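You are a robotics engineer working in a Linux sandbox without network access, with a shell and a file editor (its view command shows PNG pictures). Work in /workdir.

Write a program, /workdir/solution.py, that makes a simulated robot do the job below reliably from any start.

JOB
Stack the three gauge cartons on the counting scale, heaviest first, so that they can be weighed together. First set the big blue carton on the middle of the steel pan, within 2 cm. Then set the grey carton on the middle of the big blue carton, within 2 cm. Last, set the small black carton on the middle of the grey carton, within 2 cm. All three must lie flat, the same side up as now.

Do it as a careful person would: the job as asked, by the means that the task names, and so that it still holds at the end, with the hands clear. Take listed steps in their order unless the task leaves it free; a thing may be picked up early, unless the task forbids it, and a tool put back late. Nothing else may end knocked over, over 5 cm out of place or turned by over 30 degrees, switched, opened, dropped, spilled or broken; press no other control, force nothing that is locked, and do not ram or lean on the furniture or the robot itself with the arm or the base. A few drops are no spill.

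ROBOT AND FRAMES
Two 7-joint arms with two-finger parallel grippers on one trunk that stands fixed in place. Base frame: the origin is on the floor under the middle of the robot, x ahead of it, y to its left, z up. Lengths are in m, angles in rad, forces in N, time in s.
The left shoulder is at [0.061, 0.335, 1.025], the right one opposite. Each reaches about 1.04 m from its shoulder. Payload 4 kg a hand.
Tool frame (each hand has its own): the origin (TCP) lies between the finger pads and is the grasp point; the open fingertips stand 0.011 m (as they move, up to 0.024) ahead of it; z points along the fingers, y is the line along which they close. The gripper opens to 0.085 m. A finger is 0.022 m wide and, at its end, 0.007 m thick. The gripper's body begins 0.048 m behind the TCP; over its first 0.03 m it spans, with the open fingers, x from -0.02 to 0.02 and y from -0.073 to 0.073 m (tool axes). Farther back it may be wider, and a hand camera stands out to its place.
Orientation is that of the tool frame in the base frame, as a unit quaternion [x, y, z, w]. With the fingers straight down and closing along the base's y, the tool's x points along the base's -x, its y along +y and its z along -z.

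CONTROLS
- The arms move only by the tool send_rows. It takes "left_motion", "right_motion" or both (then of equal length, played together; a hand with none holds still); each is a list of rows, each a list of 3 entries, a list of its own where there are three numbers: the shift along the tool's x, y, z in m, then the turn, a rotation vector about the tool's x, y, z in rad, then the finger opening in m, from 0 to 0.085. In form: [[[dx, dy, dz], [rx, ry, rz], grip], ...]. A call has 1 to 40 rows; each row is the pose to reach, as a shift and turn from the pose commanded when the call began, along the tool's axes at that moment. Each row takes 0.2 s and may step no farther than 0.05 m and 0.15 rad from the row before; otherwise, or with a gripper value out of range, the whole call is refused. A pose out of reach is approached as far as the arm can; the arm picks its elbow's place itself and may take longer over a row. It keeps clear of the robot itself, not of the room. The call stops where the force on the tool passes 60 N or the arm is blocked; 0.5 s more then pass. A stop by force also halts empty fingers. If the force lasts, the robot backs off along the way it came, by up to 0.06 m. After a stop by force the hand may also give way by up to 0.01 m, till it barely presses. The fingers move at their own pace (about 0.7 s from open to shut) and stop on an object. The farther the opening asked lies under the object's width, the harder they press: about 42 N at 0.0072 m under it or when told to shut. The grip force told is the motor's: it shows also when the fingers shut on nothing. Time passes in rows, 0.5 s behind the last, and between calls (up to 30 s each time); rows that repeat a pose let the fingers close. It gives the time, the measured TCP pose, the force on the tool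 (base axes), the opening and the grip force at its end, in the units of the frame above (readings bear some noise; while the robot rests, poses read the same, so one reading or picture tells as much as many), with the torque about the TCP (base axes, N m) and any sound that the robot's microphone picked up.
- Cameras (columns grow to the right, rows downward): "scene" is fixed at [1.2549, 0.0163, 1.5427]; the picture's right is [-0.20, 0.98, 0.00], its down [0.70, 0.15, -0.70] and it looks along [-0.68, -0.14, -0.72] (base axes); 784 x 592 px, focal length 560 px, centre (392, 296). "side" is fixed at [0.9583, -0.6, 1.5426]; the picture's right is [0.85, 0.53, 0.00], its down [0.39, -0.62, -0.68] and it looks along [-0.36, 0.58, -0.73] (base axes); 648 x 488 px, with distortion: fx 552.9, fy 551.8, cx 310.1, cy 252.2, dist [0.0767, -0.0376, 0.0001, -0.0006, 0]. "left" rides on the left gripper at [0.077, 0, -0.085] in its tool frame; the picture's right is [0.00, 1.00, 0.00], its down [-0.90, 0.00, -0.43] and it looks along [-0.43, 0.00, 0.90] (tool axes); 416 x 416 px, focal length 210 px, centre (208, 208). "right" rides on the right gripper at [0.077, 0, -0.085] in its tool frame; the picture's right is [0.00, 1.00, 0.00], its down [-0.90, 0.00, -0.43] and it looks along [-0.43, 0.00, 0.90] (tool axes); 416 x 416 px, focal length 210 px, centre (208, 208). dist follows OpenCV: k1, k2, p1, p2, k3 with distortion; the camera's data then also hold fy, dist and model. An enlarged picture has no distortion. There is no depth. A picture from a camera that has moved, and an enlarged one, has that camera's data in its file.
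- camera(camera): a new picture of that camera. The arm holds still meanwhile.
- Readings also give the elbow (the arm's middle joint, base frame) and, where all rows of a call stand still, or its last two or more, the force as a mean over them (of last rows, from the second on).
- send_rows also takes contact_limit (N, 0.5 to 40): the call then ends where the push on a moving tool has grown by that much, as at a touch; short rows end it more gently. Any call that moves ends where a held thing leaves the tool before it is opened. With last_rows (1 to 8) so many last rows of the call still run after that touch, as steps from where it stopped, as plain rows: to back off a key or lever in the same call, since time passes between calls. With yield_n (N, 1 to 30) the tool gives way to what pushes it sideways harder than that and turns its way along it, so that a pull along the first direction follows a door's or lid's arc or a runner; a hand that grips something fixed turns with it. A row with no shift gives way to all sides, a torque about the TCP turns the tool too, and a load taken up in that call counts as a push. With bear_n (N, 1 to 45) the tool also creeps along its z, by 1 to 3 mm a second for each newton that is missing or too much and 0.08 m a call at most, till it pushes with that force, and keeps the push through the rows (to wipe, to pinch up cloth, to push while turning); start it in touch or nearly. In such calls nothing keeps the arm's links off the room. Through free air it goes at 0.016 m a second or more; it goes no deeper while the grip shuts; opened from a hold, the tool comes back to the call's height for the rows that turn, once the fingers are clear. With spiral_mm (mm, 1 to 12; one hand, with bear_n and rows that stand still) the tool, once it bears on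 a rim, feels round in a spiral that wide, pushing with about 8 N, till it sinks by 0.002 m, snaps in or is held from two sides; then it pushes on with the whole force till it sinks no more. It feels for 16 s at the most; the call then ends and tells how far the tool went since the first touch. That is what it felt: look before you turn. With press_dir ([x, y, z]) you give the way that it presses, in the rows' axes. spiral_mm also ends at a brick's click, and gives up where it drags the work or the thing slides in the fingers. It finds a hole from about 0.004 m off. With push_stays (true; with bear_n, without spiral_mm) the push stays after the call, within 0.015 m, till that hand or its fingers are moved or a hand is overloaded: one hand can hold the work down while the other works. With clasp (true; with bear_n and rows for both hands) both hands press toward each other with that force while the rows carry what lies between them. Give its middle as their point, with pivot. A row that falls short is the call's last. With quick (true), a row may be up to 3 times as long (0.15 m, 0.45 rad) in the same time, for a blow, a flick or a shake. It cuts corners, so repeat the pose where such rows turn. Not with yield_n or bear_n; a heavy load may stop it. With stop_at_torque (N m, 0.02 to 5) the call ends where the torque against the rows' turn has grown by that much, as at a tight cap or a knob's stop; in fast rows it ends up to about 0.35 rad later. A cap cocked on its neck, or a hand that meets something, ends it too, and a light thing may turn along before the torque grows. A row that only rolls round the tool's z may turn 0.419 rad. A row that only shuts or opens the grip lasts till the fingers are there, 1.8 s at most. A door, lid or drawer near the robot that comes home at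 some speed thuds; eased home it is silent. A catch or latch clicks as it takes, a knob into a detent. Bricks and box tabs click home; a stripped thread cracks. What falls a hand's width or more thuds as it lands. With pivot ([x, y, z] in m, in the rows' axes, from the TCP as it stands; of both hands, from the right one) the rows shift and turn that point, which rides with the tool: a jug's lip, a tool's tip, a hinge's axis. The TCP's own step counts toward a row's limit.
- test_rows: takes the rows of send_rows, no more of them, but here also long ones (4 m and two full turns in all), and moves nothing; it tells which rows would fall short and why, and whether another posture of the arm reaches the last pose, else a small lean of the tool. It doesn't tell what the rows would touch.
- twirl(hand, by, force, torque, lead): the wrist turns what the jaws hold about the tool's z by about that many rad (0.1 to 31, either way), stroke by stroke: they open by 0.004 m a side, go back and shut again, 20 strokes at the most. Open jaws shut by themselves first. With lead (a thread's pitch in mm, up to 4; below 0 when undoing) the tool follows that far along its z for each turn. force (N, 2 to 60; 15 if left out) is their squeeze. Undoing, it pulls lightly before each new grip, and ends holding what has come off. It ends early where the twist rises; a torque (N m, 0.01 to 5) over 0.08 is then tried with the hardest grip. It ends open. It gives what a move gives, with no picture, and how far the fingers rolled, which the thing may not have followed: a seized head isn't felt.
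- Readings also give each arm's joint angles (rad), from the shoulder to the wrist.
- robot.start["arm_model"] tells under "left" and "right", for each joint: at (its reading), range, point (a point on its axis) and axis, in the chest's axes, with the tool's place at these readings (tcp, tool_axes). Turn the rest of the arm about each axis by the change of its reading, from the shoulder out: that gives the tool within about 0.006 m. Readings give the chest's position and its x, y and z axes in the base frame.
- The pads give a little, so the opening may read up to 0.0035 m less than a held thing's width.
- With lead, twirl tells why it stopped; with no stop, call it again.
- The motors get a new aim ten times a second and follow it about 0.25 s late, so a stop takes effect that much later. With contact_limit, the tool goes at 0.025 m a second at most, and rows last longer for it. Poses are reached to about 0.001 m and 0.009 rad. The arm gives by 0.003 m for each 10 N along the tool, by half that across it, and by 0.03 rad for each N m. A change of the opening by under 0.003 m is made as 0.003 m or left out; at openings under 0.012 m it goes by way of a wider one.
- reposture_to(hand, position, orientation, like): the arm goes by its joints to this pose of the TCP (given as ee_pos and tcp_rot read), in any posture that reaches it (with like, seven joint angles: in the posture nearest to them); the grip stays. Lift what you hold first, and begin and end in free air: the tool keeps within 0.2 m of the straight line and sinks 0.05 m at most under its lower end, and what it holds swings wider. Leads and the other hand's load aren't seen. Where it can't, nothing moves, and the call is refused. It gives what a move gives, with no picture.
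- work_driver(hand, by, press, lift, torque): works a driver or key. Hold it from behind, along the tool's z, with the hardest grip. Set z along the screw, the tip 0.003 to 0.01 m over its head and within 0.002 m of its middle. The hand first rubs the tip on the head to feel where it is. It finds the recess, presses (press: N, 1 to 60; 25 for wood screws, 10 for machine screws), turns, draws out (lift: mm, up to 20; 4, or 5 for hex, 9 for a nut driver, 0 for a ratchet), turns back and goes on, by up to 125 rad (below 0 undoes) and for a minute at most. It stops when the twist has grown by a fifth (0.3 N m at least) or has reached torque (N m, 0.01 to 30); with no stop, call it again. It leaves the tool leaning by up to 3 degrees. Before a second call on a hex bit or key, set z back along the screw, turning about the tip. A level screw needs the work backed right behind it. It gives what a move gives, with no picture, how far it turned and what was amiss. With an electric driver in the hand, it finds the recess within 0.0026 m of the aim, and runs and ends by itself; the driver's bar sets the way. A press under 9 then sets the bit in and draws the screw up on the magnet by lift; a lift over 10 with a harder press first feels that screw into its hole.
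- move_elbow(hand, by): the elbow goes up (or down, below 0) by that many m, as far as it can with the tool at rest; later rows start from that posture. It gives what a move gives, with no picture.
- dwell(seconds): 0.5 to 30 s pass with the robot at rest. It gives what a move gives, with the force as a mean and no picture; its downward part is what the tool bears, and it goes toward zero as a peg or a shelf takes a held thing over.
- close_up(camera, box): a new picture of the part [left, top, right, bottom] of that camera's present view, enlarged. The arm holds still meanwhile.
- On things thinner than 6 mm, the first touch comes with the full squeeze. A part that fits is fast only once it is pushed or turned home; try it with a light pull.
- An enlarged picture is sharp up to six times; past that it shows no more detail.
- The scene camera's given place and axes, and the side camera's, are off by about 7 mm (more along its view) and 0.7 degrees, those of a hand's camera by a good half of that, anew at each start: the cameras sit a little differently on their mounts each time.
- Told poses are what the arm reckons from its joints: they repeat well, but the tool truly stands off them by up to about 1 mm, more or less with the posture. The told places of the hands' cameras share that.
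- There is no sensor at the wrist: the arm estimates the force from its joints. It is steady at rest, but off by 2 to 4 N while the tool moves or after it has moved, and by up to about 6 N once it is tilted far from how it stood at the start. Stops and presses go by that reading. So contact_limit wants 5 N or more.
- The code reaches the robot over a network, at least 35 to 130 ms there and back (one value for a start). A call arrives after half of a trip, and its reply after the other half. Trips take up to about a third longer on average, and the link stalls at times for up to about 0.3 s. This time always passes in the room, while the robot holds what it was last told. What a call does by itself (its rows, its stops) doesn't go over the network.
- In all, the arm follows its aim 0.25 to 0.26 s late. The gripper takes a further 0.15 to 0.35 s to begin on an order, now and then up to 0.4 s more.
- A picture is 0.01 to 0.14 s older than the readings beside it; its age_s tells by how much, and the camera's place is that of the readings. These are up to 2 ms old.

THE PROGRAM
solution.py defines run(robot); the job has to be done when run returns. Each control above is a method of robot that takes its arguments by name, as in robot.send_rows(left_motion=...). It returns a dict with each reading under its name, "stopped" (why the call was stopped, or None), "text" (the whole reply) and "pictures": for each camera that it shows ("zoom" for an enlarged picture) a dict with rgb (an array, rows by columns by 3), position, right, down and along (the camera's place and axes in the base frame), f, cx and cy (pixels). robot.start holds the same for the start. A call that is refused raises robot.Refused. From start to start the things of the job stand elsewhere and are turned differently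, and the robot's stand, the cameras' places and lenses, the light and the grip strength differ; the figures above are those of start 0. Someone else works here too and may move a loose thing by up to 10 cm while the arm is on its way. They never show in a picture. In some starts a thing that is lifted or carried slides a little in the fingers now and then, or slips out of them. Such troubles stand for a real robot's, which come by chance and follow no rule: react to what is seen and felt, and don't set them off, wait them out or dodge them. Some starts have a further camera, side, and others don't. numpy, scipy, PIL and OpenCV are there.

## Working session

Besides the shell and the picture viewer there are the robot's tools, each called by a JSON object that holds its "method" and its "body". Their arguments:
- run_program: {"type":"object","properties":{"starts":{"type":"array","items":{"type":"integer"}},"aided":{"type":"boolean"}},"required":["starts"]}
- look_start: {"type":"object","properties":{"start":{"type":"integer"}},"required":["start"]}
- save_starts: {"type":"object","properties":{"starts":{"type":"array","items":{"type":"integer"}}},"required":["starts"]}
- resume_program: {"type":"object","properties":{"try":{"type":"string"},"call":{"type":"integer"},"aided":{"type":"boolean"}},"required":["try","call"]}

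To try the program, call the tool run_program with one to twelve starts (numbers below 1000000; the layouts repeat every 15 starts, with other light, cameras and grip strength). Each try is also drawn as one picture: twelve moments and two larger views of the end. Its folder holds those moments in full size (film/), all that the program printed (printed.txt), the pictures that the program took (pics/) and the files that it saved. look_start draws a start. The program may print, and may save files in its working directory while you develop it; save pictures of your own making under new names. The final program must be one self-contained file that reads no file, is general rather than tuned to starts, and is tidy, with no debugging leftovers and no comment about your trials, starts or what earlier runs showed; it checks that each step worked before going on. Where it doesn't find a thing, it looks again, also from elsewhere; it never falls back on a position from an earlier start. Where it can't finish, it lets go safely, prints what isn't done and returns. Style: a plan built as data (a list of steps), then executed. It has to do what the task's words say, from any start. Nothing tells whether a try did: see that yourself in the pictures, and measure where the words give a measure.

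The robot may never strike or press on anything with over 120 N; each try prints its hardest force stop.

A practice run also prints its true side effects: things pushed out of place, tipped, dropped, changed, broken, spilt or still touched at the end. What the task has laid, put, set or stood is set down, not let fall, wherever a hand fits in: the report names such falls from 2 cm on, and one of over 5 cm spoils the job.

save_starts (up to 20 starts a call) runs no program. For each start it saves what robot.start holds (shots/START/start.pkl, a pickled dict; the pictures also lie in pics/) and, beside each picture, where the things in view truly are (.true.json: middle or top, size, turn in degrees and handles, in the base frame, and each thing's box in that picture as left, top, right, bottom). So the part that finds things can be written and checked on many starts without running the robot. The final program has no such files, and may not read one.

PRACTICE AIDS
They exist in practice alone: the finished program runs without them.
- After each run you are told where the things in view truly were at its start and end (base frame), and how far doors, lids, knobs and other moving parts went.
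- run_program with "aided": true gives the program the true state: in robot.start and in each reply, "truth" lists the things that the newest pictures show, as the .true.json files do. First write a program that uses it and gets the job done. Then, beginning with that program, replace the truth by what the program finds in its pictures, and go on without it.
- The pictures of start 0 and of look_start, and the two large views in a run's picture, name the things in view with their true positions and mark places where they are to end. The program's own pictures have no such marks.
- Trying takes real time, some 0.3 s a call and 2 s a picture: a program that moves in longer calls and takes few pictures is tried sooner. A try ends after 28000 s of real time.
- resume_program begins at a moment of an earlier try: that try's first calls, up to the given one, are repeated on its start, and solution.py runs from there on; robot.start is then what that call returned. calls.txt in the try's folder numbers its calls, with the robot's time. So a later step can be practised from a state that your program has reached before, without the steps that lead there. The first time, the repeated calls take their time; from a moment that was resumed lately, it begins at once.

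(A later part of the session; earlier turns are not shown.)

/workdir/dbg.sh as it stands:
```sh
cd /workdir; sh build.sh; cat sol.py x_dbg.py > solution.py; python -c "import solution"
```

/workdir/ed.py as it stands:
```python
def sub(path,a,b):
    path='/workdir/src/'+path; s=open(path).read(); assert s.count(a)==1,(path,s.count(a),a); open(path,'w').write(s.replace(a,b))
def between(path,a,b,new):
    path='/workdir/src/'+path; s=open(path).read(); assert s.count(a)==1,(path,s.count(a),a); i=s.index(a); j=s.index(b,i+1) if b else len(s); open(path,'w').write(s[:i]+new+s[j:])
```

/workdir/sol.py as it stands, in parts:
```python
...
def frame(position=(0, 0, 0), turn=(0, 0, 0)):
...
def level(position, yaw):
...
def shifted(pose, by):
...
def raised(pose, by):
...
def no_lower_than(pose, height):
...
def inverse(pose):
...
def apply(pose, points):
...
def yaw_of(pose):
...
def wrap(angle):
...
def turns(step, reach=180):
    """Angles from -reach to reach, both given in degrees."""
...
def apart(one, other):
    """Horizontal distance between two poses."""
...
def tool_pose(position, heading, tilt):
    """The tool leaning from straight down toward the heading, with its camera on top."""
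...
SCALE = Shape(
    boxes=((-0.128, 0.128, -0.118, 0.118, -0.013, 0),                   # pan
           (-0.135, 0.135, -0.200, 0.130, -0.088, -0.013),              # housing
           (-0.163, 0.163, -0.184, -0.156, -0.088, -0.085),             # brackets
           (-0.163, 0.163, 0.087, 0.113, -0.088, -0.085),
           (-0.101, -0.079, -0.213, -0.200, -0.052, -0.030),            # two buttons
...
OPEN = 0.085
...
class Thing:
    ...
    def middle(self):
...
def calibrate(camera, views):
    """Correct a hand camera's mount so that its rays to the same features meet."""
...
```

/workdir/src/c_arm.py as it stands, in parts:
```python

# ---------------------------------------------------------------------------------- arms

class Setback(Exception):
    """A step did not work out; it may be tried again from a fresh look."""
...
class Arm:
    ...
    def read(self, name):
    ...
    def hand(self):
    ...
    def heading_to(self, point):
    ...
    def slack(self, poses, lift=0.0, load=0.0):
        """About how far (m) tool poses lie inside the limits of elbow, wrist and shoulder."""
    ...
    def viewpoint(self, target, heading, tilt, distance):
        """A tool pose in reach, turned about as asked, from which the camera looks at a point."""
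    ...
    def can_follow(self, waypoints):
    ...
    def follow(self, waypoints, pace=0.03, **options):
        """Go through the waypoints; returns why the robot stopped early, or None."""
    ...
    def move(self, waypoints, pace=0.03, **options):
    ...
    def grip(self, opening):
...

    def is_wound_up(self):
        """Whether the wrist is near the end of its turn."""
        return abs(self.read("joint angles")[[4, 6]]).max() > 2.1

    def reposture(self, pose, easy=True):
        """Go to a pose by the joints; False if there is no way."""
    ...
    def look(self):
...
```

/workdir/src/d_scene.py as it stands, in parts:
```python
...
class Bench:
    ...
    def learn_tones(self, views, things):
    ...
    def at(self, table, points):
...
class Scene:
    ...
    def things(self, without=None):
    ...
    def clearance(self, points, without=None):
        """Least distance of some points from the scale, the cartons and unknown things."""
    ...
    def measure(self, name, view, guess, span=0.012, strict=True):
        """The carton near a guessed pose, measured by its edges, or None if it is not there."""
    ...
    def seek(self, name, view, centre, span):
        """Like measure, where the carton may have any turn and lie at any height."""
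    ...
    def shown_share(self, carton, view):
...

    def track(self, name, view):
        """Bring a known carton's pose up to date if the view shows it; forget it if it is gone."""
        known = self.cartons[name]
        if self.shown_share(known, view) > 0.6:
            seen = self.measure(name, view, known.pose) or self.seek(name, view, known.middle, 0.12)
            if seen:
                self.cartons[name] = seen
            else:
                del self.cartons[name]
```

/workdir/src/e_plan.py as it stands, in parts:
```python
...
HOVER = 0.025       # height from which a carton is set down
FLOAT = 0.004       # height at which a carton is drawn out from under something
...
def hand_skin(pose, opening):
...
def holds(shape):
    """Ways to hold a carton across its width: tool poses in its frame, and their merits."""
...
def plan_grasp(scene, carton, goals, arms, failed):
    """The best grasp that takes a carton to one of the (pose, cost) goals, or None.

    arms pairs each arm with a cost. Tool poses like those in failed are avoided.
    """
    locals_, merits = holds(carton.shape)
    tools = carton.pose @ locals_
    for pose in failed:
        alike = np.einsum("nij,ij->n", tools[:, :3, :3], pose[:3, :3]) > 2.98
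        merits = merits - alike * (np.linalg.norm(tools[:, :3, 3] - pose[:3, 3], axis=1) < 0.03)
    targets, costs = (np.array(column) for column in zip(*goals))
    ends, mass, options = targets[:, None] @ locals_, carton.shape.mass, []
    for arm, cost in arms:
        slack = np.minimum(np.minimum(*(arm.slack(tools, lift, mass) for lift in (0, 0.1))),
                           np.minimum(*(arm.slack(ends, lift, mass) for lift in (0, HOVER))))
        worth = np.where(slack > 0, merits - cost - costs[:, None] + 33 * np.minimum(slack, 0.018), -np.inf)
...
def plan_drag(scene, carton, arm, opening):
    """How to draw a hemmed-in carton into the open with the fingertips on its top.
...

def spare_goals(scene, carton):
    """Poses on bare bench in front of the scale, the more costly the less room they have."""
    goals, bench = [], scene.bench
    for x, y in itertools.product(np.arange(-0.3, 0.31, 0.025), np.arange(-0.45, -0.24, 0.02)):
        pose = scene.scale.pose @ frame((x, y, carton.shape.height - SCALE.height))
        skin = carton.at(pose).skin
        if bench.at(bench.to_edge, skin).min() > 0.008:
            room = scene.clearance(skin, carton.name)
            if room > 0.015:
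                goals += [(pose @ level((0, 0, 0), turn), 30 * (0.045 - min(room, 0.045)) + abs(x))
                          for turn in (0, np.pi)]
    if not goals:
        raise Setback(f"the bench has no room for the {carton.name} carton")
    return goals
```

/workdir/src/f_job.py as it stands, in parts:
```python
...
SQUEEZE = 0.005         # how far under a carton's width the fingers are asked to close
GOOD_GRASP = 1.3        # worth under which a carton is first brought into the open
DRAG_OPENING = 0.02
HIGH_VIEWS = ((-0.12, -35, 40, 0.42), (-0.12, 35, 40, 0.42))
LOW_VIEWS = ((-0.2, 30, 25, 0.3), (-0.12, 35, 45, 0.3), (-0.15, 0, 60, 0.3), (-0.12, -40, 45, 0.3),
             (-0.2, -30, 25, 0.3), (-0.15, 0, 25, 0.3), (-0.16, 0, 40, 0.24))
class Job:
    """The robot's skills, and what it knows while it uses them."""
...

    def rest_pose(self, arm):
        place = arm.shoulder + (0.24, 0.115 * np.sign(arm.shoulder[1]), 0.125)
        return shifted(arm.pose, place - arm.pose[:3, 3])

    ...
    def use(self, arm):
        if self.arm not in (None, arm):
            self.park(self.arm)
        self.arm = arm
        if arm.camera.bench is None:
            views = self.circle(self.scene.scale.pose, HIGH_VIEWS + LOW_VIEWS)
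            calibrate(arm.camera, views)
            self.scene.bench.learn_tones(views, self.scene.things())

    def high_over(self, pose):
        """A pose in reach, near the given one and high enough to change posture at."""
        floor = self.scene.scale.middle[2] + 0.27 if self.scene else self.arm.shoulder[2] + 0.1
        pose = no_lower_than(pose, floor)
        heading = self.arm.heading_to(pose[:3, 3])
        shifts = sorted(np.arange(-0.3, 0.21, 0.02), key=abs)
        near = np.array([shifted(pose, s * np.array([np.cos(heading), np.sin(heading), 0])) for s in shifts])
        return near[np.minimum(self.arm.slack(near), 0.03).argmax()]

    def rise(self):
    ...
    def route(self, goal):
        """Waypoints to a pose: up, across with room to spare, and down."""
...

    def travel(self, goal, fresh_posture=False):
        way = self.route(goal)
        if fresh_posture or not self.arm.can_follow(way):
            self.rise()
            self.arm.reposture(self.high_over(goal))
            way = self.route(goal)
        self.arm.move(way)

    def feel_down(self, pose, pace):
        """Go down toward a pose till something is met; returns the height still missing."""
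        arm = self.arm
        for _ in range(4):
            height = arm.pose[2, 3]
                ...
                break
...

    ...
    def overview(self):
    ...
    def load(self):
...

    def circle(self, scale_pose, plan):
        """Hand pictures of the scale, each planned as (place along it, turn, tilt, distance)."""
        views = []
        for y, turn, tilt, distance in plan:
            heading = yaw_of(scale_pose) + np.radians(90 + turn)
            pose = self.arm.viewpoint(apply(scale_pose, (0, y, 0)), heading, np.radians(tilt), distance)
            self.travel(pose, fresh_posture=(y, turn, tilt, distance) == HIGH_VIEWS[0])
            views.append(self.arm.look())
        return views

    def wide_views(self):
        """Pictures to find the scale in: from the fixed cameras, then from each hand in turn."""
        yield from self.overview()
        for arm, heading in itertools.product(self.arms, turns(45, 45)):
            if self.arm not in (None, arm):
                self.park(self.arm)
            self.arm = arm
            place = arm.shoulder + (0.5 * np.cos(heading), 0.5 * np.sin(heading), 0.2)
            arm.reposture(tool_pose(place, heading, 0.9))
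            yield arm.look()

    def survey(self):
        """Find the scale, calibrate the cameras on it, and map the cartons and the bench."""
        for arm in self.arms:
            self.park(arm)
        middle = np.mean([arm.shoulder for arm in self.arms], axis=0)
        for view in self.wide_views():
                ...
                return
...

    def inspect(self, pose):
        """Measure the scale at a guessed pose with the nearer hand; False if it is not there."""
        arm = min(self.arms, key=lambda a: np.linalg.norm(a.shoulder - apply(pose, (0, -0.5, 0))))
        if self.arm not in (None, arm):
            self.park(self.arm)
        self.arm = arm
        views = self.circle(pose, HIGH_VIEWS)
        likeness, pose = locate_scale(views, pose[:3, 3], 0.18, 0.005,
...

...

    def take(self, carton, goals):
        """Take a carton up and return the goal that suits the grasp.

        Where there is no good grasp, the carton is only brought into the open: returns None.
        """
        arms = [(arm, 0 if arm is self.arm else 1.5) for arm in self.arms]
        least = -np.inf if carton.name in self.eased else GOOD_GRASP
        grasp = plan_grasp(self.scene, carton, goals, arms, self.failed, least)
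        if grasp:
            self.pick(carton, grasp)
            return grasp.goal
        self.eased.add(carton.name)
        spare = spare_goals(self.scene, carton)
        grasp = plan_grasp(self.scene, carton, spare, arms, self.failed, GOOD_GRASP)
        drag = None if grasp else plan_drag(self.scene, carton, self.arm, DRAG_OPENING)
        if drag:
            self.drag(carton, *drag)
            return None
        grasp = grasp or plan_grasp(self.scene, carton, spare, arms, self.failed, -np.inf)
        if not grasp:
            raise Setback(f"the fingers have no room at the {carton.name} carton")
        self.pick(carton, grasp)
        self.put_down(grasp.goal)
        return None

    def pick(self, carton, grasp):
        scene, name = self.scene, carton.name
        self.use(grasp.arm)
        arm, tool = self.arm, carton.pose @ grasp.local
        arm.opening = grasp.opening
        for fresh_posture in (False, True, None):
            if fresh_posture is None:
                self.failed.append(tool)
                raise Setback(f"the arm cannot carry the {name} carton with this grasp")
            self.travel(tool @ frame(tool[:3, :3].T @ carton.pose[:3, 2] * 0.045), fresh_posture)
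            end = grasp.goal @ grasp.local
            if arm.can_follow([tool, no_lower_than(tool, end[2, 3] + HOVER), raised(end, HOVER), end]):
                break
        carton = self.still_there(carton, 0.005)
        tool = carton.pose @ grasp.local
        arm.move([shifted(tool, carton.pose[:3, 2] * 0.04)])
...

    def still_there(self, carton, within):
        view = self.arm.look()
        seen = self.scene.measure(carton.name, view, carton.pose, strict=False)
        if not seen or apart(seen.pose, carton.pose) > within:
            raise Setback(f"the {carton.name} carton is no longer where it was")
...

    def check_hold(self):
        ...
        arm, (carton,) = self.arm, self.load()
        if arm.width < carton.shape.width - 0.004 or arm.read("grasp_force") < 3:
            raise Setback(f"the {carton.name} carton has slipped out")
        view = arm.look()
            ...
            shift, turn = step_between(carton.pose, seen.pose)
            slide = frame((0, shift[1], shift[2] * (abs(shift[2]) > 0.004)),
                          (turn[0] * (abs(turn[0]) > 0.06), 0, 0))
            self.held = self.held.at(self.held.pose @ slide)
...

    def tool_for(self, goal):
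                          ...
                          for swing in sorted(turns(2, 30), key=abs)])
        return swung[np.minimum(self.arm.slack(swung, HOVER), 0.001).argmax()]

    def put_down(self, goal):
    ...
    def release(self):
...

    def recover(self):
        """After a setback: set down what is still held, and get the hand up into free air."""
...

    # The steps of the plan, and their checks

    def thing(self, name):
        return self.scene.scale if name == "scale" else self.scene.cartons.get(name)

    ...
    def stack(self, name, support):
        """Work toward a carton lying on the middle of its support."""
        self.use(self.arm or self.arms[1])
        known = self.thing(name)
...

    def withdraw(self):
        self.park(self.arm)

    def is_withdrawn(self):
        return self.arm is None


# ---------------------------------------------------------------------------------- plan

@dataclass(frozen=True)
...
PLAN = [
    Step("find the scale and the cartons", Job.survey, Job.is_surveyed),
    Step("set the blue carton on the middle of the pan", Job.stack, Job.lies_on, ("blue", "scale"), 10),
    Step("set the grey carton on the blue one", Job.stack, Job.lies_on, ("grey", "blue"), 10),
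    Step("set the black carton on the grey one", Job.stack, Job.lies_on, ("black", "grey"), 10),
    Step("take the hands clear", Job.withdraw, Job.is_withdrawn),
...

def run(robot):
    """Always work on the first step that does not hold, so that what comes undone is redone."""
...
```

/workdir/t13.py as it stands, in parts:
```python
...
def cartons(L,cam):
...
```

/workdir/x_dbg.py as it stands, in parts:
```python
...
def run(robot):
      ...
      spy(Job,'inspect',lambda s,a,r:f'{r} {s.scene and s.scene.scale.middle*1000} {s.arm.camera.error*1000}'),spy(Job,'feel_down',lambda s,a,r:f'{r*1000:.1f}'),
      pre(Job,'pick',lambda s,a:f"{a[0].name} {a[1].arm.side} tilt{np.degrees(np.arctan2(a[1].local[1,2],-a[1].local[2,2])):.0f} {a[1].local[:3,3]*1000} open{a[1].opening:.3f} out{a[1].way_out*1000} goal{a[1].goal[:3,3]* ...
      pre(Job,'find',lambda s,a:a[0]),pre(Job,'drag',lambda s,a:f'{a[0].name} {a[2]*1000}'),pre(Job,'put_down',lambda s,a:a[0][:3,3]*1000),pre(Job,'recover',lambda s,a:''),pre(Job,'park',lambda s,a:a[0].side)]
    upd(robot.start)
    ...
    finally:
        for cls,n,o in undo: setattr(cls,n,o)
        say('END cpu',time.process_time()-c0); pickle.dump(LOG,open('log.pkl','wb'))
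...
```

```bash
cd /workdir; python - <<'EOF'
import sys; sys.path.insert(0,'/workdir')
from ed import *
between('e_plan.py','def spare_goals(',None,'''def spare_goals(scene, carton):
    """Poses on bare bench in front of the scale that suit both arms, the roomier the cheaper."""
    goals, bench = [], scene.bench
    for x, y in itertools.product(np.arange(-0.3, 0.31, 0.025), np.arange(-0.45, -0.24, 0.02)):
        place = apply(scene.scale.pose, (x, y, carton.shape.height - SCALE.height))
        pose = level(place, np.arctan2(-place[0], place[1]))
        skin = carton.at(pose).skin
        if bench.at(bench.to_edge, skin).min() > 0.008:
            room = scene.clearance(skin, carton.name)
            if room > 0.015:
                cost = 30 * (0.045 - min(room, 0.045)) + abs(place[1])
                goals += [(pose @ level((0, 0, 0), turn), cost) for turn in (0, np.pi)]
    cheapest = min((cost for _, cost in goals), default=0)
    return [(pose, cost - cheapest) for pose, cost in goals]
''')
sub('e_plan.py','''    locals_, merits = holds(carton.shape)
    tools = carton.pose @ locals_
''','''    if not goals:
        return None
    locals_, merits = holds(carton.shape)
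    tools = carton.pose @ locals_
''')
f='f_job.py'
sub(f,'''GOOD_GRASP = 1.3        # worth under which a carton is first brought into the open
''','''GOOD_GRASP = 1.7        # worth under which a carton is first brought into the open
CHANGE_OF_ARM = 0.25    # what a grasp must be worth more for the other arm to take over
''')
between(f,'    def rest_pose(','    def high_over(','''    def rest_place(self, arm):
        return arm.shoulder + (0.24, 0.115 * np.sign(arm.shoulder[1]), 0.125)

    def park(self, arm):
        place = self.rest_place(arm)
        if arm is self.arm:
            self.rise()
            arm.reposture(tool_pose(place, 0, 0.1))
            self.arm = None
        if np.linalg.norm(arm.pose[:3, 3] - place) > 0.02:
            arm.follow([no_lower_than(arm.pose, place[2]), shifted(arm.pose, place - arm.pose[:3, 3])])

    def nearer_arm(self, scale_pose):
        front = apply(scale_pose, (0, -0.5, 0))
        return min(self.arms, key=lambda arm: np.linalg.norm(arm.shoulder - front))

    def use(self, arm):
        if self.arm not in (None, arm):
            self.park(self.arm)
        self.arm = arm
        if self.scene and arm.camera.bench is None:
            views = self.circle(self.scene.scale.pose, HIGH_VIEWS + LOW_VIEWS)
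            calibrate(arm.camera, views)
            self.scene.bench.learn_tones(views, self.scene.things())

''')
between(f,'    def travel(','    def feel_down(','''    def change_posture(self, goal):
        """Go by the joints to a pose high over a goal, if need be by way of the rest place."""
        arm, pose = self.arm, self.high_over(goal)
        self.rise()
        if not arm.reposture(pose) and not self.held:
            arm.reposture(tool_pose(self.rest_place(arm), 0, 0.1))
            if not arm.reposture(pose):
                arm.reposture(pose, easy=False)

    def travel(self, goal, fresh_posture=False):
        if fresh_posture or not self.arm.can_follow(self.route(goal)):
            self.change_posture(goal)
        self.arm.move(self.route(goal))

''')
between(f,'    def circle(','    def survey(','''    def circle(self, scale_pose, plan):
        """Hand pictures of the scale, each planned as (place along it, turn, tilt, distance)."""
        radial, views = self.arm.heading_to(scale_pose[:3, 3]), []
        heading = radial + np.clip(wrap(yaw_of(scale_pose) + np.pi / 2 - radial), -0.4, 0.4)
        for y, turn, tilt, distance in plan:
            pose = self.arm.viewpoint(apply(scale_pose, (0, y, 0)), heading + np.radians(turn),
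                                      np.radians(tilt), distance)
            self.travel(pose, fresh_posture=(y, turn, tilt, distance) == HIGH_VIEWS[0])
            views.append(self.arm.look())
        return views

    def wide_views(self):
        """Pictures to find the scale in: from the fixed cameras, then from each hand in turn."""
        yield from self.overview()
        for arm, heading in itertools.product(self.arms, turns(45, 45)):
            self.use(arm)
            place = arm.shoulder + (0.5 * np.cos(heading), 0.5 * np.sin(heading), 0.2)
            arm.reposture(tool_pose(place, heading, 0.9))
            yield arm.look()

''')
sub(f,'''        arm = min(self.arms, key=lambda a: np.linalg.norm(a.shoulder - apply(pose, (0, -0.5, 0))))
        if self.arm not in (None, arm):
            self.park(self.arm)
        self.arm = arm
''','''        self.use(self.nearer_arm(pose))
''')
sub(f,'''        calibrate(arm.camera, views)
        scale = Thing''','''        calibrate(self.arm.camera, views)
        scale = Thing''')
between(f,'    def take(','    def still_there(','''    def take(self, carton, goals):
        """Take a carton up and return the goal that suits the grasp.

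        Where there is no good grasp, the carton is only brought into the open: returns None.
        """
        scene, name = self.scene, carton.name
        arms = [(arm, 0 if arm is self.arm else CHANGE_OF_ARM) for arm in self.arms]
        direct = plan_grasp(scene, carton, goals, arms, self.failed)
        if not direct or (direct.worth < GOOD_GRASP and name not in self.eased):
            self.eased.add(name)
            aside = plan_grasp(scene, carton, spare_goals(scene, carton), arms, self.failed)
            is_good = aside and aside.worth > GOOD_GRASP
            drag = not is_good and plan_drag(scene, carton, self.arm, DRAG_OPENING)
            if drag:
                self.drag(carton, *drag)
                return None
            if is_good or (aside and not direct):
                self.pick(carton, aside)
                self.put_down(aside.goal)
                return None
        if not direct:
            raise Setback(f"the fingers have no room at the {name} carton")
        self.pick(carton, direct)
        return direct.goal

    def approach(self, carton, grasp):
        """Bring the open hand over a carton, in a posture that will also do for the way on."""
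        self.use(grasp.arm)
        arm, tool, end = self.arm, carton.pose @ grasp.local, grasp.goal @ grasp.local
        arm.opening = grasp.opening
        way_on = [tool, no_lower_than(tool, end[2, 3] + HOVER), raised(end, HOVER), end]
        for fresh_posture in (False, True):
            self.travel(shifted(tool, carton.pose[:3, 2] * 0.045), fresh_posture)
            if (fresh_posture or not arm.is_wound_up()) and arm.can_follow(way_on):
                return
        self.failed.append(tool)
        raise Setback(f"the arm cannot carry the {carton.name} carton with this grasp")

    def pick(self, carton, grasp):
        self.approach(carton, grasp)
        arm, name = self.arm, carton.name
        carton = self.still_there(carton)
        tool = carton.pose @ grasp.local
        arm.move([shifted(tool, carton.pose[:3, 2] * 0.04)])
        if self.feel_down(tool, 0.005) > 0.003:
            self.failed.append(tool)
            raise Setback(f"the fingers met something beside the {name} carton")
        carton = self.still_there(carton)
        arm.grip(carton.shape.width - SQUEEZE)
        if not arm.holds(carton.shape.width):
            self.failed.append(tool)
            raise Setback(f"the fingers did not get hold of the {name} carton")
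        self.held = self.scene.cartons.pop(name).at(inverse(arm.pose) @ carton.pose)
        out = shifted(raised(arm.pose, FLOAT), grasp.way_out)
        arm.move([raised(arm.pose, FLOAT), out, raised(out, 0.03)], 0.01)
        arm.move([no_lower_than(arm.pose, (grasp.goal @ grasp.local)[2, 3] + HOVER)], 0.02)

''')
sub(f,'''    def still_there(self, carton, within):''','''    def still_there(self, carton):''')
sub(f,'apart(seen.pose, carton.pose) > within:','apart(seen.pose, carton.pose) > 0.006:')
sub(f,'''        if arm.width < carton.shape.width - 0.004 or arm.read("grasp_force") < 3:
''','''        if not arm.holds(carton.shape.width):
''')
sub(f,'''            slide = frame((0, shift[1], shift[2] * (abs(shift[2]) > 0.004)),
                          (turn[0] * (abs(turn[0]) > 0.06), 0, 0))''','''            slide = frame((0, shift[1], min(shift[2] + 0.003, 0)),
                          (np.sign(turn[0]) * max(abs(turn[0]) - 0.07, 0), 0, 0))''')
sub(f,'''        return swung[np.minimum(self.arm.slack(swung, HOVER), 0.001).argmax()]''',
'''        return swung[np.minimum(self.arm.slack(swung, HOVER, self.held.shape.mass), 0.001).argmax()]''')
between(f,'    def recover(','    # The steps','''    def refuges(self):
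        """Places on the bench for the held carton that suit the present grasp, the best first."""
        arm, held, hold = self.arm, self.held, inverse(self.held.pose)
        goals = sorted(spare_goals(self.scene, held), key=lambda goal: goal[1])
        return [pose for pose, _ in goals if arm.slack(pose @ hold, 0, held.shape.mass) > 0.02
                and self.scene.clearance(hand_skin(pose @ hold, OPEN)) > 0.003]

    def unload(self):
        """Set the held carton down on a free place or, failing that, on what is under it."""
        for goal in self.refuges()[:30:10]:
            try:
                return self.put_down(goal)
            except Setback:
                if not self.arm.holds(self.held.shape.width):
                    return None
        (carton,) = self.load()
        self.feel_down(raised(self.arm.pose, self.scene.bench.height - carton.middle[2]), 0.004)
        return self.release()

    def recover(self):
        """After a setback: set down what is still held, and get the hand up into free air."""
        arm = self.arm
        if self.held and arm.holds(self.held.shape.width):
            self.unload()
        if self.held:
            (carton,), self.held = self.load(), None
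            place = (*carton.middle[:2], self.scene.bench.height + carton.shape.height)
            self.scene.cartons[carton.name] = carton.at(level(place, yaw_of(carton.pose)))
        if arm:
            if arm.read("grasp_force") > 3:
                arm.grip(arm.width + 0.008)
            arm.follow([raised(arm.pose, 0.05)], 0.015)
            arm.opening = OPEN

''')
sub(f,'self.use(self.arm or self.arms[1])','self.use(self.arm or self.nearer_arm(self.scene.scale.pose))')
between(f,'    def withdraw(','\n\n# ------','''    def withdraw(self):
        for arm in sorted(self.arms, key=lambda arm: arm is not self.arm):
            self.park(arm)

    def is_withdrawn(self):
        return bool(self.scene) and all(
            self.scene.clearance(arm.hand.skin) > 0.09 and apart(arm.pose, self.scene.scale.pose) > 0.25
            for arm in self.arms)
''')
sub(f,'''        for arm in self.arms:
            self.park(arm)
        middle''','''        self.withdraw()
        middle''')
between(f,'def run(robot):',None,'''def open_steps(job):
    return [step for step in PLAN if not step.is_done(job, *step.arguments)]


def attempt(what, action, *arguments):
    """Whether an action ran through. A ValueError comes of pictures that allow no measurement."""
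    try:
        action(*arguments)
    except (Setback, ValueError) as trouble:
        print(f"{what}: {trouble}")
        return False
    return True


def run(robot):
    """Always work on the first step that does not hold, so that what comes undone is redone."""
    job, tries = Job(robot), dict.fromkeys(PLAN, 0)
    while steps := open_steps(job):
        step = steps[0]
        if tries[step] == step.tries:
            attempt("give up", job.withdraw)
            break
        tries[step] += 1
        if not attempt(step.what, step.do, job, *step.arguments):
            attempt("recover", job.recover)
    for step in open_steps(job):
        print(f"not done: {step.what}")
''')
sub(f,'''        return self.scene.scale if name == "scale" else self.scene.cartons.get(name)''',
'''        return self.scene and (self.scene.scale if name == "scale" else self.scene.cartons.get(name))''')
sub('c_arm.py','''    def is_wound_up(''','''    def holds(self, width):
        return abs(self.width - width) < 0.004 and self.read("grasp_force") > 3

    def is_wound_up(''')
between('d_scene.py','    def track(',None,'''    def track(self, name, view):
        """Bring a known carton's pose up to date if the view shows it.

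        If it is gone, it has either been moved with what lay on it, or it is forgotten.
        """
        known = self.cartons[name]
        if self.shown_share(known, view) < 0.6:
            return
        seen = self.measure(name, view, known.pose) or self.seek(name, view, known.middle, 0.12)
        for other in self.things(name)[1:]:
            bottom = raised(other.pose, -other.shape.height)
            if not seen and abs(bottom[2, 3] - known.middle[2]) < 0.004:
                seen = known.at(bottom)
        if seen:
            self.cartons[name] = seen
        else:
            del self.cartons[name]
''')
EOF
grep -n "Job.unload\|spy(Job" x_dbg.py | cut -c1-80; sed -i "s/pre(Job,'recover',lambda s,a:''),/pre(Job,'recover',lambda s,a:''),pre(Job,'unload',lambda s,a:''),spy(Arm,'reposture',lambda s,a,r:f\"{r} {s.read('joint angles')}\"),spy(Arm,'move',lambda s,a,r:None),spy(Job,'pick',lambda s,a,r:None),spy(Job,'put_down',lambda s,a,r:None),/; s/for cls,n,o in undo: setattr/for cls,n,o in undo[::-1]: setattr/; s/open{a\[1\].opening:.3f}/w{a[1].worth:.2f} open{a[1].opening:.3f}/" x_dbg.py; sh dbg.sh
```

```text
46:    undo=[spy(Job,'__init__',lambda s,a,r:J.append(s)),spy(Scene,'measure',m)
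47:      spy(Job,'inspect',lambda s,a,r:f'{r} {s.scene and s.scene.scale.middle*
```

{"method": "run_program", "body": {"starts": [4,5,6,7,9,10,13,14], "aided": true}}

```text
start 4: the program ran to its end; ended at 314 s after 203 calls; force stops 0; side effects: none; picture: runs/010_start4/film.png
truly, at the start (base frame, m): gauge carton middle [0.583, -0.094, 0.822], turned -45.0 degrees; counting scale pan top [0.884, 0.064, 0.888], turned -45.0 degrees; gauge carton middle [0.714, -0.174, 0.817], turned -45.0 degrees; gauge carton middle [0.74, -0.275, 0.809], turned -45.0 degrees; counting scale tare button middle [0.674, -0.019, 0.847], slid to -0.0 (shut 0.0, open 0.003); counting scale one piece button middle [0.723, -0.068, 0.847], slid to -0.0 (shut 0.0, open 0.003); counting scale power switch middle [0.788, -0.145, 0.845], turned to 0.0 degrees (shut 0.0, open 70.0); large hex nut middle [0.81, -0.337, 0.812], turned -70.0 degrees
truly, at the end (base frame, m): gauge carton middle [0.877, 0.064, 0.909], turned -84.0 degrees; counting scale pan top [0.884, 0.064, 0.887], turned -45.0 degrees; gauge carton middle [0.882, 0.062, 0.949], turned -78.0 degrees; gauge carton middle [0.882, 0.063, 0.975], turned -79.0 degrees
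truly, parts that move: counting scale tare button slides from 0 (shut) to 3 (open) mm: -0 at the start, -0 to -0 on the way, -0 at the end; counting scale one piece button slides from 0 (shut) to 3 (open) mm: -0 at the start, -0 to -0 on the way, -0 at the end; counting scale power switch turns from 0 (shut) to 70 (open) degrees: 0 at the start, 0 to 0 on the way, 0 at the end; scale pan slides from -2 (shut) to 6 (open) mm: -0 at the start, -0 to 2 on the way, 1.2 at the end; first sorting bench top drawer slides from 0 (shut) to 380 (open) mm: 0 at the start, 0 to 0 on the way, 0 at the end; first sorting bench middle drawer slides from 0 (shut) to 380 (open) mm: 0 at the start, 0 to 0 on the way, 0 at the end
set the blue carton on the middle of the pan: the blue carton is no longer where it was

start 5: the program ran to its end; ended at 191 s after 120 calls; force stops 0; side effects: none; picture: runs/010_start5/film.png
truly, at the start (base frame, m): gauge carton middle [0.664, 0.115, 0.824], turned -45.0 degrees; counting scale pan top [0.884, 0.064, 0.888], turned -45.0 degrees; gauge carton middle [0.661, -0.159, 0.817], turned -45.0 degrees; gauge carton middle [0.782, -0.195, 0.809], turned -45.0 degrees; counting scale tare button middle [0.674, -0.019, 0.847], slid to -0.0 (shut 0.0, open 0.003); counting scale one piece button middle [0.723, -0.068, 0.847], slid to -0.0 (shut 0.0, open 0.003)
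truly, at the end (base frame, m): gauge carton middle [0.878, 0.06, 0.909], turned -55.0 degrees; counting scale pan top [0.884, 0.064, 0.887], turned -45.0 degrees; gauge carton middle [0.882, 0.061, 0.949], turned -55.0 degrees; gauge carton middle [0.882, 0.06, 0.975], turned -56.0 degrees
truly, parts that move: counting scale tare button slides from 0 (shut) to 3 (open) mm: -0 at the start, -0 to -0 on the way, -0 at the end; counting scale one piece button slides from 0 (shut) to 3 (open) mm: -0 at the start, -0 to -0 on the way, -0 at the end; counting scale power switch turns from 0 (shut) to 70 (open) degrees: 0 at the start, 0 to 0 on the way, 0 at the end; scale pan slides from -2 (shut) to 6 (open) mm: -0 at the start, -0 to 2 on the way, 1.2 at the end; first sorting bench top drawer slides from 0 (shut) to 380 (open) mm: 0 at the start, 0 to 0 on the way, 0 at the end; first sorting bench middle drawer slides from 0 (shut) to 380 (open) mm: 0 at the start, 0 to 0 on the way, 0 at the end

start 6: the program ran to its end; ended at 235 s after 155 calls; force stops 0; side effects: none; picture: runs/010_start6/film.png
truly, at the start (base frame, m): gauge carton middle [0.505, -0.027, 0.822], turned -45.0 degrees; counting scale pan top [0.849, 0.099, 0.888], turned -45.0 degrees; gauge carton middle [0.646, -0.114, 0.817], turned -45.0 degrees; gauge carton middle [0.677, -0.197, 0.809], turned -45.0 degrees; counting scale tare button middle [0.639, 0.016, 0.847], slid to -0.0 (shut 0.0, open 0.003)
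truly, at the end (base frame, m): gauge carton middle [0.852, 0.1, 0.909], turned 121.0 degrees; counting scale pan top [0.849, 0.099, 0.887], turned -45.0 degrees; gauge carton middle [0.847, 0.099, 0.949], turned -59.0 degrees; gauge carton middle [0.848, 0.099, 0.975], turned -58.0 degrees
truly, parts that move: counting scale tare button slides from 0 (shut) to 3 (open) mm: -0 at the start, -0 to -0 on the way, -0 at the end; counting scale one piece button slides from 0 (shut) to 3 (open) mm: -0 at the start, -0 to -0 on the way, -0 at the end; counting scale power switch turns from 0 (shut) to 70 (open) degrees: 0 at the start, 0 to 0 on the way, 0 at the end; scale pan slides from -2 (shut) to 6 (open) mm: -0 at the start, -0 to 1.9 on the way, 1.2 at the end; first sorting bench top drawer slides from 0 (shut) to 380 (open) mm: 0 at the start, 0 to 0 on the way, 0 at the end
set the grey carton on the blue one: the grey carton is no longer where it was

start 7: the program ran to its end; ended at 294 s after 184 calls; force stops 0; side effects: none; picture: runs/010_start7/film.png
truly, at the start (base frame, m): gauge carton middle [0.619, 0.049, 0.822], turned -45.0 degrees; counting scale pan top [0.919, 0.099, 0.888], turned -45.0 degrees; gauge carton middle [0.66, -0.071, 0.817], turned -45.0 degrees; gauge carton middle [0.791, -0.238, 0.809], turned -45.0 degrees
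truly, at the end (base frame, m): gauge carton middle [0.913, 0.099, 0.909], turned -89.0 degrees; counting scale pan top [0.919, 0.099, 0.887], turned -45.0 degrees; gauge carton middle [0.918, 0.099, 0.949], turned -89.0 degrees; gauge carton middle [0.916, 0.098, 0.975], turned -90.0 degrees
truly, parts that move: counting scale tare button slides from 0 (shut) to 3 (open) mm: -0 at the start, -0 to -0 on the way, -0 at the end; counting scale one piece button slides from 0 (shut) to 3 (open) mm: -0 at the start, -0 to -0 on the way, -0 at the end; counting scale power switch turns from 0 (shut) to 70 (open) degrees: 0 at the start, 0 to 0 on the way, 0 at the end; scale pan slides from -2 (shut) to 6 (open) mm: -0 at the start, -0 to 2.3 on the way, 1.2 at the end; first sorting bench top drawer slides from 0 (shut) to 380 (open) mm: 0 at the start, 0 to 0 on the way, 0 at the end
set the grey carton on the blue one: the grey carton is no longer where it was

start 9: the program ran to its end; ended at 267 s after 178 calls; force stops 0; side effects: none; picture: runs/010_start9/film.png
truly, at the start (base frame, m): gauge carton middle [0.518, 0.023, 0.822], turned -45.0 degrees; counting scale pan top [0.848, 0.099, 0.888], turned -45.0 degrees; gauge carton middle [0.699, -0.169, 0.817], turned -45.0 degrees; gauge carton middle [0.744, -0.216, 0.809], turned -45.0 degrees; counting scale tare button middle [0.639, 0.017, 0.847], slid to -0.0 (shut 0.0, open 0.003); counting scale one piece button middle [0.688, -0.033, 0.847], slid to -0.0 (shut 0.0, open 0.003); counting scale power switch middle [0.753, -0.109, 0.845], turned to 0.0 degrees (shut 0.0, open 70.0)
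truly, at the end (base frame, m): gauge carton middle [0.853, 0.099, 0.909], turned 120.0 degrees; counting scale pan top [0.848, 0.099, 0.887], turned -45.0 degrees; gauge carton middle [0.846, 0.098, 0.949], turned -61.0 degrees; gauge carton middle [0.841, 0.094, 0.975], turned -59.0 degrees
truly, parts that move: counting scale tare button slides from 0 (shut) to 3 (open) mm: -0 at the start, -0 to -0 on the way, -0 at the end; counting scale one piece button slides from 0 (shut) to 3 (open) mm: -0 at the start, -0 to -0 on the way, -0 at the end; counting scale power switch turns from 0 (shut) to 70 (open) degrees: 0 at the start, 0 to 0 on the way, 0 at the end; scale pan slides from -2 (shut) to 6 (open) mm: -0 at the start, -0 to 1.6 on the way, 1.2 at the end; first sorting bench top drawer slides from 0 (shut) to 380 (open) mm: 0 at the start, 0 to 0 on the way, 0 at the end

start 10: the program ran to its end; ended at 248 s after 149 calls; force stops 0; side effects: none; picture: runs/010_start10/film.png
truly, at the start (base frame, m): gauge carton middle [0.51, 0.11, 0.822], turned -45.0 degrees; counting scale pan top [0.848, 0.17, 0.888], turned -45.0 degrees; gauge carton middle [0.546, -0.042, 0.817], turned -45.0 degrees; gauge carton middle [0.688, -0.09, 0.809], turned -45.0 degrees; counting scale tare button middle [0.638, 0.087, 0.847], slid to -0.0 (shut 0.0, open 0.003); counting scale one piece button middle [0.688, 0.038, 0.847], slid to -0.0 (shut 0.0, open 0.003); counting scale power switch middle [0.753, -0.039, 0.845], turned to 0.0 degrees (shut 0.0, open 70.0)
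truly, at the end (base frame, m): gauge carton middle [0.843, 0.165, 0.909], turned -50.0 degrees; counting scale pan top [0.848, 0.17, 0.887], turned -45.0 degrees; gauge carton middle [0.847, 0.167, 0.949], turned -49.0 degrees; gauge carton middle [0.847, 0.166, 0.975], turned -49.0 degrees
truly, parts that move: counting scale tare button slides from 0 (shut) to 3 (open) mm: -0 at the start, -0 to -0 on the way, -0 at the end; counting scale one piece button slides from 0 (shut) to 3 (open) mm: -0 at the start, -0 to -0 on the way, -0 at the end; counting scale power switch turns from 0 (shut) to 70 (open) degrees: 0 at the start, 0 to 0 on the way, 0 at the end; scale pan slides from -2 (shut) to 6 (open) mm: -0 at the start, -0 to 2.2 on the way, 1.2 at the end; first sorting bench top drawer slides from 0 (shut) to 380 (open) mm: 0 at the start, 0 to 0 on the way, 0 at the end

start 13: the program ran to its end; ended at 260 s after 180 calls; force stops 0; side effects: none; picture: runs/010_start13/film.png
truly, at the start (base frame, m): gauge carton middle [0.544, 0.01, 0.822], turned -45.0 degrees; counting scale pan top [0.849, 0.099, 0.888], turned -45.0 degrees; gauge carton middle [0.644, -0.073, 0.817], turned -45.0 degrees; gauge carton middle [0.682, -0.228, 0.809], turned -45.0 degrees; counting scale one piece button middle [0.688, -0.033, 0.847], slid to -0.0 (shut 0.0, open 0.003); counting scale power switch middle [0.753, -0.11, 0.845], turned to 0.0 degrees (shut 0.0, open 70.0); counting scale tare button middle [0.639, 0.016, 0.847], slid to -0.0 (shut 0.0, open 0.003); large hex nut middle [0.781, -0.253, 0.812], turned -70.0 degrees; large hex nut middle [0.818, -0.287, 0.812], turned -62.0 degrees; large hex nut middle [0.829,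 -0.202, 0.812], turned -63.0 degrees
truly, at the end (base frame, m): gauge carton middle [0.843, 0.095, 0.909], turned -60.0 degrees; counting scale pan top [0.849, 0.099, 0.887], turned -45.0 degrees; gauge carton middle [0.846, 0.098, 0.949], turned -60.0 degrees; gauge carton middle [0.842, 0.096, 0.975], turned -61.0 degrees
truly, parts that move: counting scale one piece button slides from 0 (shut) to 3 (open) mm: -0 at the start, -0 to -0 on the way, -0 at the end; counting scale power switch turns from 0 (shut) to 70 (open) degrees: 0 at the start, 0 to 0 on the way, 0 at the end; counting scale tare button slides from 0 (shut) to 3 (open) mm: -0 at the start, -0 to -0 on the way, -0 at the end; scale pan slides from -2 (shut) to 6 (open) mm: -0 at the start, -0 to 1.9 on the way, 1.2 at the end; first sorting bench top drawer slides from 0 (shut) to 380 (open) mm: 0 at the start, 0 to 0 on the way, 0 at the end; first sorting bench middle drawer slides from 0 (shut) to 380 (open) mm: 0 at the start, 0 to 0 on the way, 0 at the end
set the blue carton on the middle of the pan: the left arm did not arrive (stopped in row 5 (left hand): the held thing left the tool; the commanded pose is now the measured one)
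set the grey carton on the blue one: the left arm did not arrive (stopped in row 5 (left hand): the held thing left the tool; the commanded pose is now the measured one)

start 14: the program ran to its end; ended at 206 s after 135 calls; force stops 0; side effects: none; picture: runs/010_start14/film.png
truly, at the start (base frame, m): gauge carton middle [0.6, -0.174, 0.822], turned -45.0 degrees; counting scale pan top [0.884, 0.064, 0.888], turned -45.0 degrees; gauge carton middle [0.658, -0.219, 0.817], turned -45.0 degrees; gauge carton middle [0.798, -0.296, 0.809], turned -45.0 degrees; counting scale tare button middle [0.674, -0.019, 0.847], slid to -0.0 (shut 0.0, open 0.003); counting scale one piece button middle [0.723, -0.069, 0.847], slid to -0.0 (shut 0.0, open 0.003)
truly, at the end (base frame, m): gauge carton middle [0.878, 0.058, 0.909], turned -54.0 degrees; counting scale pan top [0.884, 0.064, 0.887], turned -45.0 degrees; gauge carton middle [0.882, 0.06, 0.949], turned -53.0 degrees; gauge carton middle [0.881, 0.061, 0.975], turned -53.0 degrees
truly, parts that move: counting scale tare button slides from 0 (shut) to 3 (open) mm: -0 at the start, -0 to -0 on the way, -0 at the end; counting scale one piece button slides from 0 (shut) to 3 (open) mm: -0 at the start, -0 to -0 on the way, -0 at the end; counting scale power switch turns from 0 (shut) to 70 (open) degrees: 0 at the start, 0 to 0 on the way, 0 at the end; scale pan slides from -2 (shut) to 6 (open) mm: -0 at the start, -0 to 1.9 on the way, 1.2 at the end; first sorting bench top drawer slides from 0 (shut) to 380 (open) mm: 0 at the start, 0 to 0 on the way, 0 at the end; first sorting bench middle drawer slides from 0 (shut) to 380 (open) mm: 0 at the start, 0 to 0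 on the way, 0 at the end
```

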